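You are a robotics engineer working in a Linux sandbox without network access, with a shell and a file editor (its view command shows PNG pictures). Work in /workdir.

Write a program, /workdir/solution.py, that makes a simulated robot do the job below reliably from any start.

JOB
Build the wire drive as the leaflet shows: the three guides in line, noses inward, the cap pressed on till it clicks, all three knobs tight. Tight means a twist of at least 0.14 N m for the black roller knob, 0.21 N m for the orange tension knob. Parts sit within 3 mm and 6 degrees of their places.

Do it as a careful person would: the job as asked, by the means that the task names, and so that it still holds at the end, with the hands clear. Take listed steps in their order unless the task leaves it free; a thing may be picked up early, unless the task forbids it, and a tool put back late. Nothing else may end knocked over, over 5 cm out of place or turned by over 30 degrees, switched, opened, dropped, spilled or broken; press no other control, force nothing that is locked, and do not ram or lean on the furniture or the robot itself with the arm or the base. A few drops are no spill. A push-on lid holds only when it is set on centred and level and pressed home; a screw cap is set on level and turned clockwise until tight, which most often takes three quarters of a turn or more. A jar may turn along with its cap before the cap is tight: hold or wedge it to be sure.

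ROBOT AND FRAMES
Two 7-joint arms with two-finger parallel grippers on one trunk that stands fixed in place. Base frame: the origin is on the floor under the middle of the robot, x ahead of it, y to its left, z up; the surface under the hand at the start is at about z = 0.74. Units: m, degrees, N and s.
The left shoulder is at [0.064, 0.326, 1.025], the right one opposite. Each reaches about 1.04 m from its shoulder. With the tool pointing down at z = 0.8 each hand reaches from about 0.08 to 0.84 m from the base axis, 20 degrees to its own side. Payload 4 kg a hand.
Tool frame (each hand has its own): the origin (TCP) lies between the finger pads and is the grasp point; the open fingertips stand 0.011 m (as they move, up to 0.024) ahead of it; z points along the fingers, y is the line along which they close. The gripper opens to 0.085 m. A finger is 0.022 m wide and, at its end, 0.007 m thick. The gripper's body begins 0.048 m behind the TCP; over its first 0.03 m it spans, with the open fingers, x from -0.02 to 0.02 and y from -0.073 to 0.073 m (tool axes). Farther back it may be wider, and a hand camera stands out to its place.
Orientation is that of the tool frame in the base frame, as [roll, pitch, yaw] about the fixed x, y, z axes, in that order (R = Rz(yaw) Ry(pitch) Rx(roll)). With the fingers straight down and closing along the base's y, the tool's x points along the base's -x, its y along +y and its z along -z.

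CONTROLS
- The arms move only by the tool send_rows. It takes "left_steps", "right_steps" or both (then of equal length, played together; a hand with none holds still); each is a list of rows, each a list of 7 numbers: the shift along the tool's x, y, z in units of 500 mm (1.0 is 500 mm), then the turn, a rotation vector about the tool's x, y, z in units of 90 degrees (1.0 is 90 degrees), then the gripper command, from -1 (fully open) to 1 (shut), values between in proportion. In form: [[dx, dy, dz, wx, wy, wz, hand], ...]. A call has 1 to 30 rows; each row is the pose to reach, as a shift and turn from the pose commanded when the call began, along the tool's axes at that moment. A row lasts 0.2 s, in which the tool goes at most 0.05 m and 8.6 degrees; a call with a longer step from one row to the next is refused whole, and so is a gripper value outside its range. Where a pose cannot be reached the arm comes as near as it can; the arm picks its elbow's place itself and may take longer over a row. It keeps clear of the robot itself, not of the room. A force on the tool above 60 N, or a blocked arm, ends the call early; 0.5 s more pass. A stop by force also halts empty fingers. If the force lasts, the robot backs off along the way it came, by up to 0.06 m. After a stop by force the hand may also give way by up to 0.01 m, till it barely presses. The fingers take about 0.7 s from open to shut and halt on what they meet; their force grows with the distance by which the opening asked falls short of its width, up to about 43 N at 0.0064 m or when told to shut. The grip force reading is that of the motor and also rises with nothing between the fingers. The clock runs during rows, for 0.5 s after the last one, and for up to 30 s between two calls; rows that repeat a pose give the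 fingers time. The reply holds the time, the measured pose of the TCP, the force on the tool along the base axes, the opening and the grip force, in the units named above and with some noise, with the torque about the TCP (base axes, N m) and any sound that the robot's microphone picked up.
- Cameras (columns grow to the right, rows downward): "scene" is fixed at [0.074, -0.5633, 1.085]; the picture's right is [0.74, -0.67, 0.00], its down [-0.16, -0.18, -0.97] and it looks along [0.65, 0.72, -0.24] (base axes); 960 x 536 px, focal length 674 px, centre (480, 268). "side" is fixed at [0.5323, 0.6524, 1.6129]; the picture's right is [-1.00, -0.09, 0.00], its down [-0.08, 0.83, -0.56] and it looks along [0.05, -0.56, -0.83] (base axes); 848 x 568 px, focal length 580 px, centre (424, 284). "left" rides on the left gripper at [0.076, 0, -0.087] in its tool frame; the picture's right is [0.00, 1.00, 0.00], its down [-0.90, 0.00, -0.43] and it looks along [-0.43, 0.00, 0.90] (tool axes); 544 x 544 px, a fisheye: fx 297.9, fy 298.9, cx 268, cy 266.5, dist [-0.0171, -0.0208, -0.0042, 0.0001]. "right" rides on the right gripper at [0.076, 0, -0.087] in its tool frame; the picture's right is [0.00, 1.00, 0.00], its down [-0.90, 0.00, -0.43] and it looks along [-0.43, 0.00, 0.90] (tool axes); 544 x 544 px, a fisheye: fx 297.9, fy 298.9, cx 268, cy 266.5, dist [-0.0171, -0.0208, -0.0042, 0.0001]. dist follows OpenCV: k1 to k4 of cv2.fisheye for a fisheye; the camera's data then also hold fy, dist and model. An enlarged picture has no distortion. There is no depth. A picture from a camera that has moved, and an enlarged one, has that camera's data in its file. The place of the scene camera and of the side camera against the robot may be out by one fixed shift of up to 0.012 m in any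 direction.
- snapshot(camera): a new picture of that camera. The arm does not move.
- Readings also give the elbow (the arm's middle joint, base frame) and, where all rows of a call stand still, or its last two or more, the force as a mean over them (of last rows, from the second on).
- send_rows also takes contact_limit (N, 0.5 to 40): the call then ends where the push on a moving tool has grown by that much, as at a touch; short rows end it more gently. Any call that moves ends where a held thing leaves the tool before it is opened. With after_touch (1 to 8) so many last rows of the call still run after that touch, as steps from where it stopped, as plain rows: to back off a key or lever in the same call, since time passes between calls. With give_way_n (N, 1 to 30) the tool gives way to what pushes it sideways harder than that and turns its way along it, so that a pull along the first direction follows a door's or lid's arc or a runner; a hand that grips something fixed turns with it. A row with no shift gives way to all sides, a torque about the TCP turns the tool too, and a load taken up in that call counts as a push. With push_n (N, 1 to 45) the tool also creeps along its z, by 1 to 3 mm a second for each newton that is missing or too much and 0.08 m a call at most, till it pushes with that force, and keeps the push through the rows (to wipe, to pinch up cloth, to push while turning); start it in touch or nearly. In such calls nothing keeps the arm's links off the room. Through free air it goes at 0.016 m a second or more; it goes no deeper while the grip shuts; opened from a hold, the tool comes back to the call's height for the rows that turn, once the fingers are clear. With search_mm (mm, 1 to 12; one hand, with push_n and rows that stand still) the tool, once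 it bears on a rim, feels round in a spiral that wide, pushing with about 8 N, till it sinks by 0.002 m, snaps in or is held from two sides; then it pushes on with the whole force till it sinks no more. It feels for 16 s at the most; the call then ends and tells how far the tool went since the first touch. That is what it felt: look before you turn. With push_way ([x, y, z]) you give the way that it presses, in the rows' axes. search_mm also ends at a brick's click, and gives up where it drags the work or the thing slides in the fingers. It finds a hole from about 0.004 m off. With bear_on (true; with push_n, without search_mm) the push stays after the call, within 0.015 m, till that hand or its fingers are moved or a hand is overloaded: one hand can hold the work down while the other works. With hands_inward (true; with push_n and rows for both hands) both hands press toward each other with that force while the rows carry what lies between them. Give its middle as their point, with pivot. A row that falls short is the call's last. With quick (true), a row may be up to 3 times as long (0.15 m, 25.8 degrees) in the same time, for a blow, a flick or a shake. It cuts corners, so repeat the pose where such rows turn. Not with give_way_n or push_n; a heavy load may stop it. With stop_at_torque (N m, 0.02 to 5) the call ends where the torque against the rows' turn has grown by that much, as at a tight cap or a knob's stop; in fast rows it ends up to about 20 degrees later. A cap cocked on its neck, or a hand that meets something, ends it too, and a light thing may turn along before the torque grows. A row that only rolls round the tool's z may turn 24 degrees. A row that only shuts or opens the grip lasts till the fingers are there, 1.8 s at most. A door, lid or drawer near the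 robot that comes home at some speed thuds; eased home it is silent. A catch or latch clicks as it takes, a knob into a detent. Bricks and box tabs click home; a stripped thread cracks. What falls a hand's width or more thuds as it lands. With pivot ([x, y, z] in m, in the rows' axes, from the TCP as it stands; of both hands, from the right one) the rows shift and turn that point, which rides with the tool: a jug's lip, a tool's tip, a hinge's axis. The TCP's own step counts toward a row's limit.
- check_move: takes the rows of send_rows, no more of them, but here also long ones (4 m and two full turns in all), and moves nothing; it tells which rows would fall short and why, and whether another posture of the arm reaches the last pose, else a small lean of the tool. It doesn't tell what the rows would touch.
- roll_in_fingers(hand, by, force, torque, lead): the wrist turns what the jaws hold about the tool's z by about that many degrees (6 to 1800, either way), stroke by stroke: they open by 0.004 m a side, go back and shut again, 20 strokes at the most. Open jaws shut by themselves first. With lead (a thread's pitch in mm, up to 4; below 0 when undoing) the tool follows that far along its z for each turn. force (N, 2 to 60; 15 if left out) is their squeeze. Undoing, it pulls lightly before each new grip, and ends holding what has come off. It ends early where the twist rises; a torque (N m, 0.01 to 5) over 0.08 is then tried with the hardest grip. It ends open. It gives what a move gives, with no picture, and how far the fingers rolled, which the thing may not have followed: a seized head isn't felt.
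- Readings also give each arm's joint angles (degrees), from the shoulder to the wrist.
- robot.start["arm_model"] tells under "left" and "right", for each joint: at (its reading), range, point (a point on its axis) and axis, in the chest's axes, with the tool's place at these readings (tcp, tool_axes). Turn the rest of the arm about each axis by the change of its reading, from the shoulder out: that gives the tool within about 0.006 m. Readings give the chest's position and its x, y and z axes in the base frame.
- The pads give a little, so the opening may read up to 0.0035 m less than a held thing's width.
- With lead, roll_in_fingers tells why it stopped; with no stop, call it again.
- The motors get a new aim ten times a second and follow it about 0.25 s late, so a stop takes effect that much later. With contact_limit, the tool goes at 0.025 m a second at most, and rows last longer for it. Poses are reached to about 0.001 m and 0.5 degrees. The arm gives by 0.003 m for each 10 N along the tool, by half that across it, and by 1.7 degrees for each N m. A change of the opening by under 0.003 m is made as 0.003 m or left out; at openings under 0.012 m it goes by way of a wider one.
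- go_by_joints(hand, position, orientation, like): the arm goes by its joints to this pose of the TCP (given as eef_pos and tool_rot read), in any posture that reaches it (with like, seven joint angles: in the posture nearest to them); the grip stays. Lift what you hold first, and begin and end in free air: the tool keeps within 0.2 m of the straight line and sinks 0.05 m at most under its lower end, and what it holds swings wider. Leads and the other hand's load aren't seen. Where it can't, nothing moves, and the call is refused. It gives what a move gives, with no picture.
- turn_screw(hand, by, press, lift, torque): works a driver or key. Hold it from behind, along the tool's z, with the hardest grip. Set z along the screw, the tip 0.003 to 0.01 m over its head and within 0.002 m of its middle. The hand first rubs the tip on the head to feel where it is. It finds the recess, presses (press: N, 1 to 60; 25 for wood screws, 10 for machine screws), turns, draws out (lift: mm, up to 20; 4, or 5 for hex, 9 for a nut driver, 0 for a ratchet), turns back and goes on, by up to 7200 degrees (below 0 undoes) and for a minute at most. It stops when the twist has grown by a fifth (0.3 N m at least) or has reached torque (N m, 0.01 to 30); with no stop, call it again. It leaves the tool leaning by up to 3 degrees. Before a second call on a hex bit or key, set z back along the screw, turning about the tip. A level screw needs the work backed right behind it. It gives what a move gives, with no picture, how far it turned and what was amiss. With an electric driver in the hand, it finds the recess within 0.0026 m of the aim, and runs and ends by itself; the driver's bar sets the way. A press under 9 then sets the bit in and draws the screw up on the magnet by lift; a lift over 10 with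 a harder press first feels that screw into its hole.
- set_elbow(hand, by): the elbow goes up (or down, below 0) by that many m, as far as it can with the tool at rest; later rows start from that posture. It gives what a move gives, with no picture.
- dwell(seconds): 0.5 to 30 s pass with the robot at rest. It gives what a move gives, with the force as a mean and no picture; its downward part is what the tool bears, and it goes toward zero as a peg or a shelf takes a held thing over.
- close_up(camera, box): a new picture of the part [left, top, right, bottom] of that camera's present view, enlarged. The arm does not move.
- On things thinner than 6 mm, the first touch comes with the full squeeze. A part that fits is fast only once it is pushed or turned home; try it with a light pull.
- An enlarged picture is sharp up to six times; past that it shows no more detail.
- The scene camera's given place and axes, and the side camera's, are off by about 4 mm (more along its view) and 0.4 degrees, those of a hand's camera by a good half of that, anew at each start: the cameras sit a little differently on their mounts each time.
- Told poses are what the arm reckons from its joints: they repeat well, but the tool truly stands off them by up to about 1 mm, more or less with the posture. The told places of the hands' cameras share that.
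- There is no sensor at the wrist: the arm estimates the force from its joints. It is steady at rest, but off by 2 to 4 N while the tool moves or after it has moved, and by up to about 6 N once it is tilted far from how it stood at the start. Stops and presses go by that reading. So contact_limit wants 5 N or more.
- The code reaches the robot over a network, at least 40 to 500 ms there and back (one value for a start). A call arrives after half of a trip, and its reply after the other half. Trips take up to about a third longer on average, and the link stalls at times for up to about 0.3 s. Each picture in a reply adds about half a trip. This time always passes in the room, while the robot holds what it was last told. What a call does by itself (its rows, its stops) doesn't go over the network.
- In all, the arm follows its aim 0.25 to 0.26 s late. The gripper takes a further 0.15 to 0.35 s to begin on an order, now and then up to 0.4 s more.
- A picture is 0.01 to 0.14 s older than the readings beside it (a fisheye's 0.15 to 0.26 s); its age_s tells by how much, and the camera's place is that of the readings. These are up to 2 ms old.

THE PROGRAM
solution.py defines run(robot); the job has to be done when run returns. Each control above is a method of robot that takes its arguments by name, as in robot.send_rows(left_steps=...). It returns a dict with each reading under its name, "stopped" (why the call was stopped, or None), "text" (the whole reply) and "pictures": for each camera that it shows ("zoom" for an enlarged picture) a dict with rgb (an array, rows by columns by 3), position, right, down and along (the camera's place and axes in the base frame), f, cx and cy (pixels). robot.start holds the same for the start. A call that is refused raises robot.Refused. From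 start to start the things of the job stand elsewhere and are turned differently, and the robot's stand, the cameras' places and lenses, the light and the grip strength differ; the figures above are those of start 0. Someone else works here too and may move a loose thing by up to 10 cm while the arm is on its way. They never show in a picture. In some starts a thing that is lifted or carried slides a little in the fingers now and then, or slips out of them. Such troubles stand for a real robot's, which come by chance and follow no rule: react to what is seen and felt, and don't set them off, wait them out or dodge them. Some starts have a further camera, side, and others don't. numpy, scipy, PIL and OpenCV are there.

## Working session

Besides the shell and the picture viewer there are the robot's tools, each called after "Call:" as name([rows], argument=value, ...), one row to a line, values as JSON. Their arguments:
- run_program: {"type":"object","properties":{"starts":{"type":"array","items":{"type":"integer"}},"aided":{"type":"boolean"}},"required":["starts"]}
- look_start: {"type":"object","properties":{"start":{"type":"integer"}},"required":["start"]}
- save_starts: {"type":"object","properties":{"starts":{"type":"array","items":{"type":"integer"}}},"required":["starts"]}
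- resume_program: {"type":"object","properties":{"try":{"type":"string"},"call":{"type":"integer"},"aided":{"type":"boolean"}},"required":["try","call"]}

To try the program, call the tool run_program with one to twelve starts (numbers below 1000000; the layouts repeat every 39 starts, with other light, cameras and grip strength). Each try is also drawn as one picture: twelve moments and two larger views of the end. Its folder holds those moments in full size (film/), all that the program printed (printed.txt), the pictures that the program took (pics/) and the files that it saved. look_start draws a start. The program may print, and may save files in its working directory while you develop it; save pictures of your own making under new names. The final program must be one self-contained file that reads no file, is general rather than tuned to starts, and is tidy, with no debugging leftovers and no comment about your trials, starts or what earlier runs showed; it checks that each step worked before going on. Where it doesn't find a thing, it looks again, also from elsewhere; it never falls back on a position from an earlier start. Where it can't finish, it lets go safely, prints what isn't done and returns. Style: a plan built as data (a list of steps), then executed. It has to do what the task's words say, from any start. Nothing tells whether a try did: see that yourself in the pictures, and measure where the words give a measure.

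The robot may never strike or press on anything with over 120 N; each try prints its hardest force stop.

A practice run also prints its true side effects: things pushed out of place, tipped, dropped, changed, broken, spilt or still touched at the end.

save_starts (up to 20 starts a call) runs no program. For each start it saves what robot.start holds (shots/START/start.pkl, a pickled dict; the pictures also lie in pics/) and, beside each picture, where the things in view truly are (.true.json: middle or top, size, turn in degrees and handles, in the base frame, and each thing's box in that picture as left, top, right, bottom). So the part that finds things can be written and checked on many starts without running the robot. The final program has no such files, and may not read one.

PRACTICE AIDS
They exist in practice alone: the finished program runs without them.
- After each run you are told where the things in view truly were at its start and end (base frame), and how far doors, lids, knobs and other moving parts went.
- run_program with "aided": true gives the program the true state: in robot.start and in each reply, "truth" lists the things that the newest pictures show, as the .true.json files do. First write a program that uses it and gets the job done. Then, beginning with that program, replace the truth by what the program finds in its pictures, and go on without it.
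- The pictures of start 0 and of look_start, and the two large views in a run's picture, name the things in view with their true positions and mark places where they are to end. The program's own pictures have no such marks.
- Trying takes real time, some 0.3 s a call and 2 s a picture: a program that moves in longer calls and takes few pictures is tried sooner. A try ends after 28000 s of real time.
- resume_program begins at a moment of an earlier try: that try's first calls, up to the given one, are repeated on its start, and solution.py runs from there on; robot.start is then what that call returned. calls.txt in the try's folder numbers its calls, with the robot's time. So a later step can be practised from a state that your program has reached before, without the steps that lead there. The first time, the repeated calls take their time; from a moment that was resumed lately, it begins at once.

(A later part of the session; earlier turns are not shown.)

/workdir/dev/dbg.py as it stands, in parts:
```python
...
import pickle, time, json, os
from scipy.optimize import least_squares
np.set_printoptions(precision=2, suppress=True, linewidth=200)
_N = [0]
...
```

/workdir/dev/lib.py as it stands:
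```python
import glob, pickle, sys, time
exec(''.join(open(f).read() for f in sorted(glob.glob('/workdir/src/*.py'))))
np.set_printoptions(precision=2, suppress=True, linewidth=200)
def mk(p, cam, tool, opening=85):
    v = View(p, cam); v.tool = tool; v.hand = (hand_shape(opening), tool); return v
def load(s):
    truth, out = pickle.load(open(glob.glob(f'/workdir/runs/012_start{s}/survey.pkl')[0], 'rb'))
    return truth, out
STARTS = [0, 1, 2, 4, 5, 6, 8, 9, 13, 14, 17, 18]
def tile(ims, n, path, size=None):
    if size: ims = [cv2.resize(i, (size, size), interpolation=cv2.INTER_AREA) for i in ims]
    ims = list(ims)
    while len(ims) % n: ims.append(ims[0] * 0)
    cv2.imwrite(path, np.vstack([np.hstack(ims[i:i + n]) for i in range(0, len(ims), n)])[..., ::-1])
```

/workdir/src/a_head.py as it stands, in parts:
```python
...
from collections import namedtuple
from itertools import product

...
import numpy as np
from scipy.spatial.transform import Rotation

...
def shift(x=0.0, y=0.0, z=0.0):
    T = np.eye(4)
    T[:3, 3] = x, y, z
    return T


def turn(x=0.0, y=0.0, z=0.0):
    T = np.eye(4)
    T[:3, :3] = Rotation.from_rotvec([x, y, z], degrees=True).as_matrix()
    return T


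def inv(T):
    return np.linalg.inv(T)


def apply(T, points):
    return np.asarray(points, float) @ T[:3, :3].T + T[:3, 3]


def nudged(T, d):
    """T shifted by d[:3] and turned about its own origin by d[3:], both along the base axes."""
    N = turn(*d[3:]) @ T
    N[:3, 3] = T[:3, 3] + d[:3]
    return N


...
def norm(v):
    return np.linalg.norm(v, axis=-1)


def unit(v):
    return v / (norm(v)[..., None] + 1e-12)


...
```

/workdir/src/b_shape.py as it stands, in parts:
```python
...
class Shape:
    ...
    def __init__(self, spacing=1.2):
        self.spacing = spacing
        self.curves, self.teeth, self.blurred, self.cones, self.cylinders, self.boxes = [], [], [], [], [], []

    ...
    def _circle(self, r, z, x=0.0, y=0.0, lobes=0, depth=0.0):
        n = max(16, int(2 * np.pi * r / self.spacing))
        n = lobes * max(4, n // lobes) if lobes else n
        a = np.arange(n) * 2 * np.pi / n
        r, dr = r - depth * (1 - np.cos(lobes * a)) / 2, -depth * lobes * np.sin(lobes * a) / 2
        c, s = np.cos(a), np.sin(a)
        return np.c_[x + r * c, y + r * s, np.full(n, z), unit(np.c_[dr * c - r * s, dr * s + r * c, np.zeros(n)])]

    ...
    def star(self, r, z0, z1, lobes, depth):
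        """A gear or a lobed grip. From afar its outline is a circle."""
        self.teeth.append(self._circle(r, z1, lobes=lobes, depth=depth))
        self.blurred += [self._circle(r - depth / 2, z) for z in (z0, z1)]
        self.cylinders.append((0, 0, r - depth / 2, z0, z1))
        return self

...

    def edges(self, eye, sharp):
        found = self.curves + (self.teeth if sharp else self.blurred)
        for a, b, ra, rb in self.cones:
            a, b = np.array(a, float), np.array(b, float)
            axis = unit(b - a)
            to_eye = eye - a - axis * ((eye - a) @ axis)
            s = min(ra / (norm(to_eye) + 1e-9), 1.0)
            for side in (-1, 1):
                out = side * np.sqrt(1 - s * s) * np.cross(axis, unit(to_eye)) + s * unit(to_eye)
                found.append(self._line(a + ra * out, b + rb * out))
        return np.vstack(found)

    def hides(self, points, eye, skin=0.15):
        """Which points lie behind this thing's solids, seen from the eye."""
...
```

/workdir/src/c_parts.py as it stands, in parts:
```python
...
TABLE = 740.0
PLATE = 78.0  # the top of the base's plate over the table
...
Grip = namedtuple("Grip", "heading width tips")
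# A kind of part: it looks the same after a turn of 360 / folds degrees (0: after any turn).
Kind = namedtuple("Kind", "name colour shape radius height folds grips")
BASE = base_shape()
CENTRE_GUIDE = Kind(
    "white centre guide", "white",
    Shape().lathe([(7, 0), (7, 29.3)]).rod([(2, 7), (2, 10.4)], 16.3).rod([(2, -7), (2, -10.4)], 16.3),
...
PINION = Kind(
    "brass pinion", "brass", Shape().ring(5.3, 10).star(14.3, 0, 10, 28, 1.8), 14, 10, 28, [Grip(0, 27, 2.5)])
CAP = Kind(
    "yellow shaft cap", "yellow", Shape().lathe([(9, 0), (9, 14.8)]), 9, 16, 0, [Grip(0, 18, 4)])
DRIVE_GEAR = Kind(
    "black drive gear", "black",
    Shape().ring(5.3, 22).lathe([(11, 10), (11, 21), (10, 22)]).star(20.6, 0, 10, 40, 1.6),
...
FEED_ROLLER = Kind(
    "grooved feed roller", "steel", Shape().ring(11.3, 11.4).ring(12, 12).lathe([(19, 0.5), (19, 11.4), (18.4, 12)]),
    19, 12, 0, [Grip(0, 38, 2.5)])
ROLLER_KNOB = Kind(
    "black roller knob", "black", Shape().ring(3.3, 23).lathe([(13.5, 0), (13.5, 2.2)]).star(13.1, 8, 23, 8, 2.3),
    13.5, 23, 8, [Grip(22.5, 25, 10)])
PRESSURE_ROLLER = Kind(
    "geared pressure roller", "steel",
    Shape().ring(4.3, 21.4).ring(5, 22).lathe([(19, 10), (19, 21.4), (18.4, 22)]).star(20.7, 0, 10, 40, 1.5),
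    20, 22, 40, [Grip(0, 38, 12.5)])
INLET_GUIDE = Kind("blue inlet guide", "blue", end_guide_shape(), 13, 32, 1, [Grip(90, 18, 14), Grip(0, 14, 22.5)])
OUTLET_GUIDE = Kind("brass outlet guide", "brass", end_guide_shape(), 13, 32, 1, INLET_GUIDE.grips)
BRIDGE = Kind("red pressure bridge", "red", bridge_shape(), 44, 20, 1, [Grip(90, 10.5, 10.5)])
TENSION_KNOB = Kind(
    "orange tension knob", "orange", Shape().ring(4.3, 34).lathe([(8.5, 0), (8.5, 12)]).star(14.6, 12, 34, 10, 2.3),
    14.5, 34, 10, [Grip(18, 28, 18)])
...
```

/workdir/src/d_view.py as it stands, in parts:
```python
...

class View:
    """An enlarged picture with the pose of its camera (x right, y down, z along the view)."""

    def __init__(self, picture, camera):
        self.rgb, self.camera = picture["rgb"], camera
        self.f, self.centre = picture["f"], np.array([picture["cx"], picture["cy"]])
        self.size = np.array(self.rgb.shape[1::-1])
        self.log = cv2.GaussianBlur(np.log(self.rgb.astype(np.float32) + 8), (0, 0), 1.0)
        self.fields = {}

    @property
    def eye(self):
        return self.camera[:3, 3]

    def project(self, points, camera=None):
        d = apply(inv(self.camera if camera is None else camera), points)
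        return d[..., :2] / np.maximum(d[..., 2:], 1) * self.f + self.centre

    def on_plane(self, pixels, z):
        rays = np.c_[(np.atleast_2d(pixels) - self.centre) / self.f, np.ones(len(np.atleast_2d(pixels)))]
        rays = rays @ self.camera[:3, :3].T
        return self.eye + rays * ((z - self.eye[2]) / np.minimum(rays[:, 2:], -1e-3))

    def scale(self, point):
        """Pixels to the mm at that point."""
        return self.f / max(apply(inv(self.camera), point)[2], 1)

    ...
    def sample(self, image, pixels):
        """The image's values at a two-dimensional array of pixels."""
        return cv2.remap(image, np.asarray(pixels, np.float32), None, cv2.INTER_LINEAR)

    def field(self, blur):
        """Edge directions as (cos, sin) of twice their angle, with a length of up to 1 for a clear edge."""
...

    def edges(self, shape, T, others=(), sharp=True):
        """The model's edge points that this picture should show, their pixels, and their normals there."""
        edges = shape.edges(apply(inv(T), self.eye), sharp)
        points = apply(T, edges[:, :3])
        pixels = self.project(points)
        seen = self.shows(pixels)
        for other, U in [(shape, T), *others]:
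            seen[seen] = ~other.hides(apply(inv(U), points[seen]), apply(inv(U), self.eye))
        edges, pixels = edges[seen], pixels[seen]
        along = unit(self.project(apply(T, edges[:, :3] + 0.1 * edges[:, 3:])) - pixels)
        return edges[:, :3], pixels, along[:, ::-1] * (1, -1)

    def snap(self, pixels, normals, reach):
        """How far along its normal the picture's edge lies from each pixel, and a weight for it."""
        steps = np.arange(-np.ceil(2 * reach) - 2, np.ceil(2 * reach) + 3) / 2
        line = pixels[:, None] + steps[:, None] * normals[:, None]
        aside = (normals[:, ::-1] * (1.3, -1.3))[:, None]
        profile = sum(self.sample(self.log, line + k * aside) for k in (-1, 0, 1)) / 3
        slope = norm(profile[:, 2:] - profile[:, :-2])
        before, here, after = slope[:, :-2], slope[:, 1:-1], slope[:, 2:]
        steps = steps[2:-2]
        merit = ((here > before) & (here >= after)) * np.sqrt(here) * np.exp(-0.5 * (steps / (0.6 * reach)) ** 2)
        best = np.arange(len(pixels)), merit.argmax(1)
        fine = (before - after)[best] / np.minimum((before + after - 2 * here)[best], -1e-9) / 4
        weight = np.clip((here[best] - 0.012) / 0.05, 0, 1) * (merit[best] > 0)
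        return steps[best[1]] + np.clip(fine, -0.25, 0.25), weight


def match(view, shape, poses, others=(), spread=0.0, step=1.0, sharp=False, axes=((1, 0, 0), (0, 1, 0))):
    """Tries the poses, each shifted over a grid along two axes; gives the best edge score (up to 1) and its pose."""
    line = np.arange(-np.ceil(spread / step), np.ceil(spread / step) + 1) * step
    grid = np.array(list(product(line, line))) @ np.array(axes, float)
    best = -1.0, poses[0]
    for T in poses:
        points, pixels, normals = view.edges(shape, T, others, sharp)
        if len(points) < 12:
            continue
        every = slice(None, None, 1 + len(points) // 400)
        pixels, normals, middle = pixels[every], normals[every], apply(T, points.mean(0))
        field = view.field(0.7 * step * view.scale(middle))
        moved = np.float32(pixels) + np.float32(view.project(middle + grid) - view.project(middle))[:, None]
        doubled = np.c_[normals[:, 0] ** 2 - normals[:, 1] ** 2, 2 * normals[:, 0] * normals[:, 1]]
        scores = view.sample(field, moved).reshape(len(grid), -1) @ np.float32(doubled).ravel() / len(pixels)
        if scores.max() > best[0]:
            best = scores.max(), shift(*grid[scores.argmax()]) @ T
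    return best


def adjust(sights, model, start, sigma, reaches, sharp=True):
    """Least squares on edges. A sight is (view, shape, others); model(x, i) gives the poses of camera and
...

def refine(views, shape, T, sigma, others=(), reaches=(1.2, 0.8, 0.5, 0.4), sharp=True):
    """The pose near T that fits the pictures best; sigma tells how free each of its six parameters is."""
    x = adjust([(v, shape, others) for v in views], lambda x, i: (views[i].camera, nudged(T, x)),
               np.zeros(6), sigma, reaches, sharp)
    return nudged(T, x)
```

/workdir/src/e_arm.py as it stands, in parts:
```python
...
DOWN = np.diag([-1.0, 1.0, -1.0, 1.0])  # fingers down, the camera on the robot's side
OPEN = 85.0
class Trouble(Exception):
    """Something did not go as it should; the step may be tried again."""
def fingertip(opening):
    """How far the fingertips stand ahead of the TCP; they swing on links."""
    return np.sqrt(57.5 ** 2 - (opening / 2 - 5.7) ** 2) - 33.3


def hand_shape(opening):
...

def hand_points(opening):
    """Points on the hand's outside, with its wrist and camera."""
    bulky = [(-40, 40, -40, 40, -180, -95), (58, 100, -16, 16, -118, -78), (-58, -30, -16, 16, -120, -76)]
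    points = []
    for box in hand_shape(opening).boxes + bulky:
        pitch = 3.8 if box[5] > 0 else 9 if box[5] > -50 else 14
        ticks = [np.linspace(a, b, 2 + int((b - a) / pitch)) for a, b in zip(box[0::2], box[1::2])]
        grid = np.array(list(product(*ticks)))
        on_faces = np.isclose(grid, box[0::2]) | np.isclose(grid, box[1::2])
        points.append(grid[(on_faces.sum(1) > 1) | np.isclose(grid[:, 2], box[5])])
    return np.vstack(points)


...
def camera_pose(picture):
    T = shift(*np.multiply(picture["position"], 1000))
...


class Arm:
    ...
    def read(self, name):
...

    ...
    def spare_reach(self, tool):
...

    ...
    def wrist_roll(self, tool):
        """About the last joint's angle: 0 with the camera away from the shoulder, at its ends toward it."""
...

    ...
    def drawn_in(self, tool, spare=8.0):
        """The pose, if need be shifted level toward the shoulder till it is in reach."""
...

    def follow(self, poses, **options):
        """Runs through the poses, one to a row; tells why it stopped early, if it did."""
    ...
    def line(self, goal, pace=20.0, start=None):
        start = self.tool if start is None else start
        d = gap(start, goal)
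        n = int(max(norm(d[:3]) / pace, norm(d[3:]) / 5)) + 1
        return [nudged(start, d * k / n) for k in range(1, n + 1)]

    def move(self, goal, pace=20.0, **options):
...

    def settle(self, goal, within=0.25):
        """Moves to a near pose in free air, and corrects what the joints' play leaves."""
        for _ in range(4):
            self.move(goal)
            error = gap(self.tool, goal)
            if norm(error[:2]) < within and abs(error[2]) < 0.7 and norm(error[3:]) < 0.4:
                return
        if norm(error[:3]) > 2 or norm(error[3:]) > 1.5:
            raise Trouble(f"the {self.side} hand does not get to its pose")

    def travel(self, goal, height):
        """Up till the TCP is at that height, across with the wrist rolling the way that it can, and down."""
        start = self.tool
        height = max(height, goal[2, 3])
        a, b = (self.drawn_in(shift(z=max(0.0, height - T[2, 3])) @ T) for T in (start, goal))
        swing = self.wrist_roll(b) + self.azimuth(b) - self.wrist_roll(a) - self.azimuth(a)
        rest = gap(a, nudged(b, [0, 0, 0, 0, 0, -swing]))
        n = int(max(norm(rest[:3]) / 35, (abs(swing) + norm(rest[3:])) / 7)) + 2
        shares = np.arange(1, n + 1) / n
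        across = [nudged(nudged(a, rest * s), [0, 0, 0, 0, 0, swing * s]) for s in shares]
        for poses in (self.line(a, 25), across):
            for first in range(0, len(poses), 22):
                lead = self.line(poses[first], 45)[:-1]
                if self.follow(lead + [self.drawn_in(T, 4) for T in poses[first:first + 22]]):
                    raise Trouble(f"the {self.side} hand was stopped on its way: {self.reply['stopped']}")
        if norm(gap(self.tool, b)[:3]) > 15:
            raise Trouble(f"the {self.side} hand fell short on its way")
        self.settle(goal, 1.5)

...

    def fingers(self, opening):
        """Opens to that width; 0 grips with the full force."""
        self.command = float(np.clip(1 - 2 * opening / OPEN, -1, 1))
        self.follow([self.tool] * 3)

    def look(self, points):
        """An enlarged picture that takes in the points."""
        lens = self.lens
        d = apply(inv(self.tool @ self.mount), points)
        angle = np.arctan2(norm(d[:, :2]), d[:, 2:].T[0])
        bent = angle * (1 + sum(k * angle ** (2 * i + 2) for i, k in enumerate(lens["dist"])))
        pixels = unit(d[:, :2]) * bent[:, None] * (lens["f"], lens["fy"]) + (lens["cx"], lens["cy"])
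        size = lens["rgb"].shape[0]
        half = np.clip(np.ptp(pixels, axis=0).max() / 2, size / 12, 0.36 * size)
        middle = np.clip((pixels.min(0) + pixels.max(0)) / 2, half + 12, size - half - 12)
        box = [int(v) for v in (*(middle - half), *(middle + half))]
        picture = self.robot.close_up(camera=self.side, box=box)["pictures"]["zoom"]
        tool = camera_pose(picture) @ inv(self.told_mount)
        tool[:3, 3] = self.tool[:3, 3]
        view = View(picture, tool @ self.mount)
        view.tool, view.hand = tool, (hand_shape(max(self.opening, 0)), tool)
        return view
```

```bash
cd /workdir && cat > dev/t3.py <<'EOF'
exec(open('/workdir/dev/lib.py').read())
CELL=2.0
GRID=np.stack(np.meshgrid(np.arange(200,1200,CELL),np.arange(-650,850,CELL),indexing='ij'),-1)
def fproj(lens,cam,points):
    d = apply(inv(cam), points)
    angle = np.arctan2(norm(d[..., :2]), d[..., 2])
    bent = angle * (1 + sum(k * angle ** (2 * i + 2) for i, k in enumerate(lens["dist"])))
    return unit(d[..., :2]) * bent[...,None] * (lens["f"], lens["fy"]) + (lens["cx"], lens["cy"]),np.degrees(angle)
def disc(d):
    n=int(d/CELL)|1
    return cv2.getStructuringElement(cv2.MORPH_ELLIPSE,(n,n))
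def top(lens,cam,tool):
    P=np.dstack([GRID,np.full(GRID.shape[:2],TABLE+10)])
    px,ang=fproj(lens,cam,P)
    log=cv2.GaussianBlur(np.log(lens['rgb'].astype(np.float32)+8),(0,0),0.8)
    L=cv2.remap(log,np.float32(px),None,cv2.INTER_LINEAR)
    seen=(ang<48)&(norm(GRID-cam[:2,3])<330)
    seen[seen]=~hand_shape(85).hides(apply(inv(tool),P[seen]),apply(inv(tool),cam[:3,3]),-2)
    C=np.dstack([L[...,0]-L[...,1],L[...,2]-L[...,1],0.15*L.mean(2)])
    red=C[...,0]
    usual=np.median(C[seen&(red<=np.percentile(red[seen],40))],0)
    table=seen&(norm(C-usual)<0.13)
    for _ in range(2):
        w=np.float32(table)
        local=(cv2.GaussianBlur(C*w[...,None],(0,0),12)+0.02*usual)/(cv2.GaussianBlur(w,(0,0),12)[...,None]+0.02)
        D=norm(C-local)
        table=seen&(D<0.095)
    other=np.uint8(~table)
    other=cv2.morphologyEx(other,cv2.MORPH_CLOSE,disc(6))
    small=other&~cv2.morphologyEx(other,cv2.MORPH_OPEN,disc(70))
    small=cv2.morphologyEx(small,cv2.MORPH_OPEN,disc(10))
    n,lab,st,cen=cv2.connectedComponentsWithStats(small)
    out=[]
    for i in range(1,n):
        m=lab==i
        if st[i,4]*CELL**2>100 and seen[m].all(): out.append((GRID[m].mean(0),st[i,4]*CELL**2))
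    return L,seen,table,D,out
truth=pickle.load(open('/workdir/truth0.pkl','rb'))
ims=[];tot=miss=fp=0
for s in range(20):
    d=pickle.load(open(f'/workdir/shots/{s}/start.pkl','rb'))
    for side in ('left','right'):
        lens=d['pictures'][side];cam=camera_pose(lens)
        tool=shift(*np.array(d[side+'_eef_pos'])*1000);tool[:3,:3]=Rotation.from_euler('xyz',d[side+'_tool_rot'],degrees=True).as_matrix()
        t0=time.time();L,seen,table,D,out=top(lens,cam,tool);dt=time.time()-t0
        im=np.uint8(np.clip((np.exp(L)/255)**0.7*300,0,255));im[~seen]//=3
        im[seen&~table&(cv2.erode(np.uint8(~table),np.ones((3,3)))==0)]=(255,0,255)
        ij=lambda p:(int((p[1]+650)/CELL),int((p[0]-200)/CELL))
        for c,a in out: cv2.circle(im,ij(c),3,(0,255,255),-1)
        m=0
        for t in truth[s]:
            if 'base' in t['name']:continue
            P=np.array(t['centre'])*1000;u,v=ij(P)
            if seen[v-14:v+15,u-14:u+15].all():
                tot+=1
                e=min([norm(c-P[:2]) for c,a in out]+[99])
                if e>9: miss+=1;m+=1;cv2.circle(im,(u,v),16,(255,0,0),1);print(s,side,t['name'],round(e))
        fp+=len(out)
        u,v=ij(cam[:2,3]);u=np.clip(u,170,580)
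        ims.append((m,im[40:330,u-170:u+170].copy()))
print(tot,miss,fp,dt)
tile([i for m,i in sorted(ims,key=lambda x:-x[0])[:20]],5,'/tmp/a.png')
EOF
python3 dev/t3.py
```

```text
0 left brass pinion 17
0 left blue inlet guide 37
0 left brass outlet guide 14
0 left red pressure bridge 11
0 right orange tension knob 11
1 left white centre guide 11
1 right black drive gear 10
2 left white centre guide 10
3 right blue inlet guide 11
3 right red pressure bridge 10
4 right orange tension knob 9
5 left brass outlet guide 12
6 left black roller knob 92
6 right red pressure bridge 10
10 left yellow shaft cap 28
11 right red pressure bridge 12
12 right orange tension knob 10
13 right white centre guide 28
14 right blue inlet guide 13
15 right brass outlet guide 10
19 right orange tension knob 10
224 21 363 0.31075119972229004
```

View /tmp/a.png

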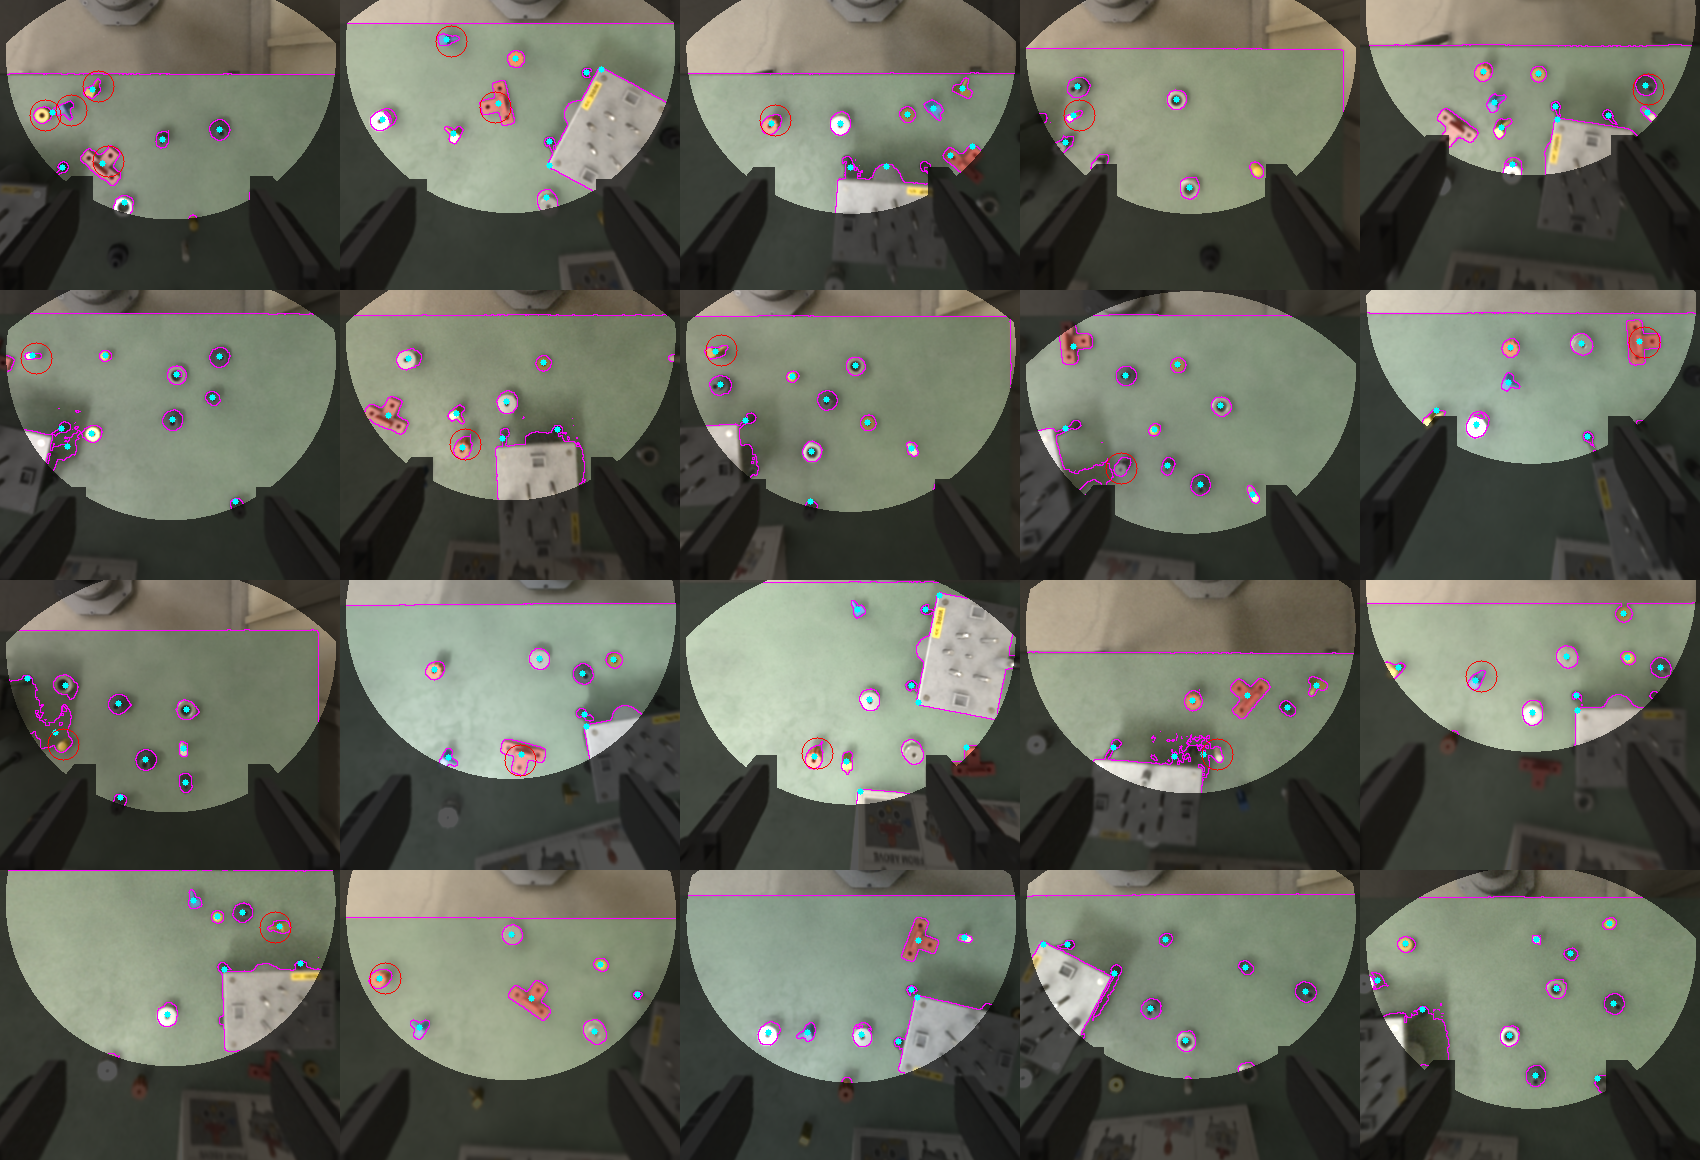

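```bash
cd /workdir && cp -r src src_v1 && python3 - <<'EOF'
p='src/a_head.py';s=open(p).read()
s=s.replace("from scipy.spatial.transform","from scipy.optimize import least_squares\nfrom scipy.spatial.transform")
s+='''def about(point, angle):
    """The turn about the upright line through the point."""
    return shift(*point) @ turn(z=angle) @ shift(*-np.array(point))


def around(T, radius, low, high):
    """The corners of a box in the frame T."""
    return apply(T, list(product((-radius, radius), (-radius, radius), (low, high))))


'''
open(p,'w').write(s)

p='src/b_shape.py';s=open(p).read()
s=s.replace("self.curves, self.teeth, self.blurred, self.cones, self.cylinders, self.boxes = [], [], [], [], [], []","self.curves, self.cones, self.cylinders, self.boxes = [], [], [], []")
s=s.replace('''        """A gear or a lobed grip. From afar its outline is a circle."""
        self.teeth.append(self._circle(r, z1, lobes=lobes, depth=depth))
        self.blurred += [self._circle(r - depth / 2, z) for z in (z0, z1)]
''','''        """A gear or a lobed grip."""
        self.curves.append(self._circle(r, z1, lobes=lobes, depth=depth))
''')
s=s.replace('''    def edges(self, eye, sharp):
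        found = self.curves + (self.teeth if sharp else self.blurred)
''','''    @property
    def middle(self):
        return np.vstack(self.curves)[:, :3].mean(0)

    def edges(self, eye):
        found = list(self.curves)
''')
open(p,'w').write(s)

p='src/c_parts.py';s=open(p).read()
for a,b in {'"white centre guide", "white"':'"white centre guide", (0.1, -0.2)','"brass pinion", "brass"':'"brass pinion", (0.3, -0.9)','"yellow shaft cap", "yellow"':'"yellow shaft cap", (0.25, -1.2)',
 '"black drive gear", "black"':'"black drive gear", (0.05, -0.05)','"grooved feed roller", "steel"':'"grooved feed roller", (0.1, -0.15)','"black roller knob", "black"':'"black roller knob", (0.05, -0.05)',
 '"geared pressure roller", "steel"':'"geared pressure roller", (0.1, -0.15)','"blue inlet guide", "blue"':'"blue inlet guide", (-0.4, 0.4)','"brass outlet guide", "brass"':'"brass outlet guide", (0.25, -0.85)',
 '"red pressure bridge", "red"':'"red pressure bridge", (0.8, -0.2)','"orange tension knob", "orange"':'"orange tension knob", (0.8, -0.6)',
 "[Grip(90, 10.5, 10.5)]":"[Grip(90, 10.5, 10.5), Grip(0, 33, 10.5)]",
 "# A kind of part: it looks the same after a turn of 360 / folds degrees (0: after any turn).":"# A kind of part. Its colour is the log of red and of blue over green. It looks the same after a turn of\n# 360 / folds degrees (0: after any turn)."}.items():
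    assert a in s,a
    s=s.replace(a,b)
open(p,'w').write(s)

p='src/d_view.py';s=open(p).read()
a=s.index("class View:");b=s.index("    def scale(")
s=s[:a]+'''class View:
    """A hand camera's picture with the poses of the camera (x right, y down, z along the view) and the hand."""

    def __init__(self, picture, tool, mount, opening):
        self.picture, self.tool, self.camera = picture, tool, tool @ mount
        self.hand = hand_shape(opening), tool
        self.size = np.array(picture["rgb"].shape[1::-1])
        self.log = cv2.GaussianBlur(np.log(picture["rgb"].astype(np.float32) + 8), (0, 0), 1.0)
        self.fields = {}

    @property
    def eye(self):
        return self.camera[:3, 3]

    def project(self, points, camera=None):
        return to_pixels(self.picture, apply(inv(self.camera if camera is None else camera), points))

'''+s[b:]
s=s.replace("class View:",'''def to_pixels(picture, d):
    """Where points, given in the camera's frame, lie in a fisheye or an enlarged picture."""
    if picture.get("model") != "fisheye":
        return d[..., :2] / np.maximum(d[..., 2:], 1) * picture["f"] + (picture["cx"], picture["cy"])
    angle = np.arctan2(norm(d[..., :2]), d[..., 2])
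    bent = angle * (1 + sum(k * angle ** (2 * i + 2) for i, k in enumerate(picture["dist"])))
    return unit(d[..., :2]) * bent[..., None] * (picture["f"], picture["fy"]) + (picture["cx"], picture["cy"])


def doubled(normals):
    return np.c_[normals[:, 0] ** 2 - normals[:, 1] ** 2, 2 * normals[:, 0] * normals[:, 1]]


class View:''')
s=s.replace("return self.f / max(","return self.picture[\"f\"] / max(")
s=s.replace("def edges(self, shape, T, others=(), sharp=True):","def edges(self, shape, T, others):")
s=s.replace("shape.edges(apply(inv(T), self.eye), sharp)","shape.edges(apply(inv(T), self.eye))")
s=s.replace("for other, U in [(shape, T), *others]:","for other, U in [(shape, T), self.hand, *others]:")
s=s.replace('''    def snap(self''','''    def agreement(self, shape, T, others):
        """How well the picture shows the model's edges, the inner ones too (up to 1), and how many there are."""
        _, pixels, normals = self.edges(shape, T, others)
        if len(pixels) < 24:
            return 0.0, 0
        values = (self.sample(self.field(0.25 * self.scale(T[:3, 3])), pixels[None])[0] * doubled(normals)).sum(1)
        inner = values[np.argsort(norm(pixels - pixels.mean(0)))[:len(values) // 6]]
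        return min(values.mean(), inner.mean() + 0.3), len(values)

    def snap(self''')
s=s.replace("def match(view, shape, poses, others=(), spread=0.0, step=1.0, sharp=False, axes=((1, 0, 0), (0, 1, 0))):","def match(view, shape, poses, others, spread, step, axes=((1, 0, 0), (0, 1, 0))):")
s=s.replace("gives the best edge score (up to 1) and its pose.","gives the one that suits the edges best.")
s=s.replace("view.edges(shape, T, others, sharp)","view.edges(shape, T, others)")
s=s.replace("""        doubled = np.c_[normals[:, 0] ** 2 - normals[:, 1] ** 2, 2 * normals[:, 0] * normals[:, 1]]
""","").replace("np.float32(doubled).ravel()","np.float32(doubled(normals)).ravel()")
s=s.replace("    return best\n\n\ndef adjust(sights, model, start, sigma, reaches, sharp=True):","    return best[1]\n\n\ndef adjust(sights, model, start, sigma, reaches):")
a=s.index("def refine(")
s=s[:a]+'''def refine(view, shape, T, sigma, others, reaches=(1.2, 0.8, 0.5, 0.4)):
    """The pose near T that fits the picture best; sigma tells how free each of its six parameters is."""
    x = adjust([(view, shape, others)], lambda x, i: (view.camera, nudged(T, x)), np.zeros(6), sigma, reaches)
    return nudged(T, x)


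FLAT = (3, 3, 0.3, 0.01, 0.01, 3)  # how free a thing is that rests on a level surface


def locate(view, kind, guess, others, spread, swing):
    """Finds a resting part within the spread and the swing of a guess; gives its pose and its agreement."""
    step = 0.6 if kind.folds > 20 else 1.2
    swing = min(swing, 180 / kind.folds) if kind.folds else 0
    n = int(np.radians(swing) * kind.radius / step)
    middle = apply(guess, kind.shape.middle)
    poses = [about(middle, k * swing / (n + 0.5)) @ guess for k in range(-n, n + 1)]
    T = refine(view, kind.shape, match(view, kind.shape, poses, others, spread, step), FLAT, others)
    return (T, *view.agreement(kind.shape, T, others))


def locate_base(view, guess, others, spread, swing):
    poses = [guess @ turn(z=a) for a in range(-swing, swing + 1)]
    T = match(view, BASE, poses, others, spread, 1.0 if swing else 0.5)
    T = refine(view, BASE, T, FLAT if swing else (2, 2, 0.4, 0.01, 0.01, 0.3), others, (1.8, 1.2, 0.7, 0.5))
    return T, view.agreement(BASE, T, others)[0]


'''
open(p,'w').write(s)

p='src/e_arm.py';s=open(p).read()
a=s.index("    def look(")
s=s[:a]+'''    def view(self, picture):
        tool = camera_pose(picture) @ inv(self.told_mount)
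        tool[:3, 3] = self.tool[:3, 3]
        return View(picture, tool, self.mount, max(self.opening, 0))

    def snapshot(self):
        return self.view(self.robot.snapshot(camera=self.side)["pictures"][self.side])

    def look(self, points):
        """An enlarged picture that takes in the points."""
        pixels = to_pixels(self.lens, apply(inv(self.tool @ self.mount), points))
        size = self.lens["rgb"].shape[0]
        half = np.clip(np.ptp(pixels, axis=0).max() / 2, size / 12, 0.33 * size)
        middle = (pixels.min(0) + pixels.max(0)) / 2 - size / 2
        middle *= min(1.0, (0.58 * size - 1.25 * half) / (norm(middle) + 1e-9))
        middle = np.clip(middle + size / 2, half + 2, size - half - 2)
        box = [int(v) for v in (*(middle - half), *(middle + half))]
        return self.view(self.robot.close_up(camera=self.side, box=box)["pictures"]["zoom"])


'''
s=s.replace('''        start = self.tool
        height = max(height, goal[2, 3])
''','''        if abs(self.read("joint angles")[2]) > 45:
            self.reply = self.robot.set_elbow(hand=self.side, by=0.2)
        start = self.tool
        height = max(height, goal[2, 3])
''')
s=s.replace('''    def settle(self, goal, within=0.25):
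        """Moves to a near pose in free air, and corrects what the joints' play leaves."""
        for _ in range(4):
            self.move(goal)
''','''    def glide(self, poses):
        """Follows a way on which nothing should stop the hand."""
        if self.follow(poses):
            raise Trouble(f"the {self.side} hand was {self.reply['stopped']}")

    def settle(self, goal, within=0.25):
        """Moves to a near pose in free air, and corrects what the joints' play leaves."""
        for _ in range(4):
            self.glide(self.line(goal))
''')
s=s.replace('''                if self.follow(lead + [self.drawn_in(T, 4) for T in poses[first:first + 22]]):
                    raise Trouble(f"the {self.side} hand was stopped on its way: {self.reply['stopped']}")
''','''                self.glide(lead + [self.drawn_in(T, 4) for T in poses[first:first + 22]])
''')
s=s.replace("        for poses in (self.line(a, 25), across):","        for poses in ([self.line(a, 25)] if a[2, 3] > start[2, 3] + 1 else []) + [across]:")
s=s.replace('''    def fingers(self, opening):
        """Opens to that width; 0 grips with the full force."""
        self.command = float(np.clip(1 - 2 * opening / OPEN, -1, 1))
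        self.follow([self.tool] * 3)
''','''    def fingers(self, opening, wait=True):
        """Opens to that width, now or with the next move; 0 grips with the full force."""
        self.command = float(np.clip(1 - 2 * opening / OPEN, -1, 1))
        if wait:
            self.follow([self.tool] * 3)
''')
open(p,'w').write(s)
EOF
cat > src/f_bench.py <<'EOF'
# ---------------------------------------------------------------- the bench from above

CELL = 2.0
GRID = np.stack(np.meshgrid(np.arange(150, 1150, CELL), np.arange(-700, 900, CELL), indexing="ij"), -1)
LABEL = shift(-45, -56)  # the middle of the base's yellow label, which is 50 long

Blob = namedtuple("Blob", "point area colour")


def disc(diameter):
    n = int(diameter / CELL) | 1
    return cv2.getStructuringElement(cv2.MORPH_ELLIPSE, (n, n))


def patches(mask):
    count, labels = cv2.connectedComponents(np.uint8(mask))
    return (labels == i for i in range(1, count))


class Overview:
    """A fisheye picture laid out on the grid: which cells it shows, and how far they differ from the bare table."""

    def __init__(self, view):
        self.view, self.level = view, TABLE + 10
        self.colour, self.seen = self.laid_out(self.level)
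        red = self.colour[..., 0]
        usual = np.median(self.colour[self.seen & (red <= np.percentile(red[self.seen], 40))], axis=0)
        self.contrast = norm(self.colour - usual) - 0.03
        for _ in range(2):
            bare = np.float32(self.bare)
            sums = cv2.GaussianBlur(self.colour * bare[..., None], (0, 0), 12) + 0.02 * usual
            self.contrast = norm(self.colour - sums / (cv2.GaussianBlur(bare, (0, 0), 12)[..., None] + 0.02))

    @property
    def bare(self):
        return self.seen & (self.contrast < 0.1)

    def laid_out(self, z):
        view, points = self.view, np.dstack([GRID, np.full(GRID.shape[:2], z)])
        seen = norm(GRID - view.eye[:2]) < view.eye[2] - z
        seen[seen] = unit(points[seen] - view.eye) @ view.camera[:3, 2] > 0.68
        seen[seen] = ~view.hand[0].hides(apply(inv(view.tool), points[seen]), apply(inv(view.tool), view.eye), -2)
        pixels = np.zeros(GRID.shape)
        pixels[seen] = view.project(points[seen])
        log = np.log(view.sample(cv2.GaussianBlur(np.float32(view.picture["rgb"]), (0, 0), 0.9), pixels) + 2)
        return log[..., [0, 2]] - log[..., [1]], seen

    def base_guesses(self):
        """The poses in which the base may stand, going by what looks like its label."""
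        colour, seen = self.laid_out(TABLE + PLATE)
        yellow = np.uint8(seen & (colour[..., 1] < -0.65) & (colour[..., 0] < 0.5))
        for patch in patches(cv2.morphologyEx(yellow, cv2.MORPH_CLOSE, disc(6))):
            middle, sides, angle = cv2.minAreaRect(np.float32(GRID[patch]))
            if 40 < max(sides) < 58 and 5 < min(sides) < 20:
                for way in (0, 180):
                    yield shift(*middle, TABLE + PLATE) @ turn(z=angle + way + 90 * np.argmax(sides)) @ inv(LABEL)

    def blobs(self, base):
        """The small things that stand out from the table, the clearest first."""
        seen = self.seen.copy()
        if base is not None:
            points = np.c_[GRID[seen], np.full(seen.sum(), self.level)]
            seen[seen] = ~BASE.hides(apply(inv(base), points), apply(inv(base), self.view.eye), -5)
        for least in (0.17, 0.1):
            marked = np.uint8(~seen | (self.contrast > least))
            small = marked & ~cv2.morphologyEx(marked, cv2.MORPH_OPEN, disc(70)) & seen
            for patch in patches(cv2.morphologyEx(small, cv2.MORPH_OPEN, disc(6))):
                if patch.sum() * CELL ** 2 > 120:
                    yield Blob(np.r_[GRID[patch].mean(0), self.level], patch.sum() * CELL ** 2,
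                               np.median(self.colour[patch], axis=0))

    def empty_at(self, point, radius):
        return self.bare[norm(GRID - point[:2]) < radius].mean() > 0.93


class Bench:
    """Where the table has been seen bare; all else may be in the hands' way."""

    def __init__(self):
        self.bare = np.zeros(GRID.shape[:2], bool)
        self.room = np.zeros(GRID.shape[:2], np.float32)

    def note(self, overview, base):
        self.bare |= overview.bare
        free = self.bare if base is None else self.bare | (norm(GRID - base[:2, 3]) < 150)
        taken = cv2.morphologyEx(np.uint8(~free), cv2.MORPH_OPEN, disc(50))
        inside, outside = (cv2.distanceTransform(mask, cv2.DIST_L2, 5) for mask in (taken, 1 - taken))
        self.room = (outside - inside) * CELL

    def distance(self, points):
        """About how far the points are from the clutter, which is taken to narrow with height."""
        i, j = np.clip((points[:, :2] - GRID[0, 0]) / CELL, 0, np.array(self.room.shape) - 1).astype(int).T
        return self.room[i, j] + 0.25 * (points[:, 2] - TABLE)


EOF
git mv 2>/dev/null; mv src/f_plan.py src/g_plan.py; cat > src/g_plan.py <<'EOF'
# ---------------------------------------------------------------- choosing how to hold a part

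Hold = namedtuple("Hold", "grip tilt tool")  # tool: the tool's pose in the part's frame
Stance = namedtuple("Stance", "cost tool")
Route = namedtuple("Route", "cost arm hold take put", defaults=(None,) * 4)
TILTS = (0, -10, 10, -20, 20, -30, 30)


def holds(kind):
    for tilt, grip in product(TILTS, kind.grips):
        dip = abs(np.sin(np.radians(tilt)))
        aside = -np.sign(tilt) * min(4.0, 12 * dip)
        for flip in (0, 180) if kind.folds == 1 else (0,):
            yield Hold(grip, tilt, shift(z=grip.tips + (10 - abs(aside)) * dip) @ turn(z=grip.heading + 90 + flip)
                       @ DOWN @ turn(y=tilt) @ shift(x=aside, z=-fingertip(grip.width)))


def clearance(points, obstacles):
    return min([shape.distance(apply(inv(T), points)).min() for shape, T in obstacles], default=np.inf)


def best_stance(arm, tools, opening, rise, obstacles, bench, roomy, roll=0):
    """Of the tool poses the one that is best in reach, also that much higher up, clear of the obstacles by
    about roomy, and near that roll of the wrist."""
    points, best = hand_points(opening), Stance(np.inf, None)
    near = [(shape, T) for shape, T in obstacles if norm(T[:2, 3] - tools[0][:2, 3]) < 260]
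    for tool in tools:
        spare = min(arm.spare_reach(tool), arm.spare_reach(shift(z=rise) @ tool))
        wrist = arm.wrist_roll(tool)
        cost = max(0, 25 - spare) / 10 + max(0, abs(wrist) - 140) / 8 + abs(wrist - roll) / 200
        if spare > 5 and abs(wrist) < 165 and cost < best.cost:
            hand = apply(tool, points)
            room = clearance(hand, near)
            cost += 8 * max(0, 1 - room / roomy) ** 2 if room > 0.1 * roomy else np.inf
            cost += np.clip(10 - bench.distance(hand).min(), 0, 60) / 8
            best = min(best, Stance(cost, tool), key=lambda stance: stance.cost)
    return best


EOF
python3 - <<'EOF'
p='/workdir/src/e_arm.py';s=open(p).read()
s=s.replace("def hand_points(opening):","@lru_cache\ndef hand_points(opening):")
open(p,'w').write(s)
p='/workdir/src/a_head.py';s=open(p).read()
s=s.replace("from itertools","from functools import lru_cache\nfrom itertools")
open(p,'w').write(s)
EOF
```

```text
(no output)
```

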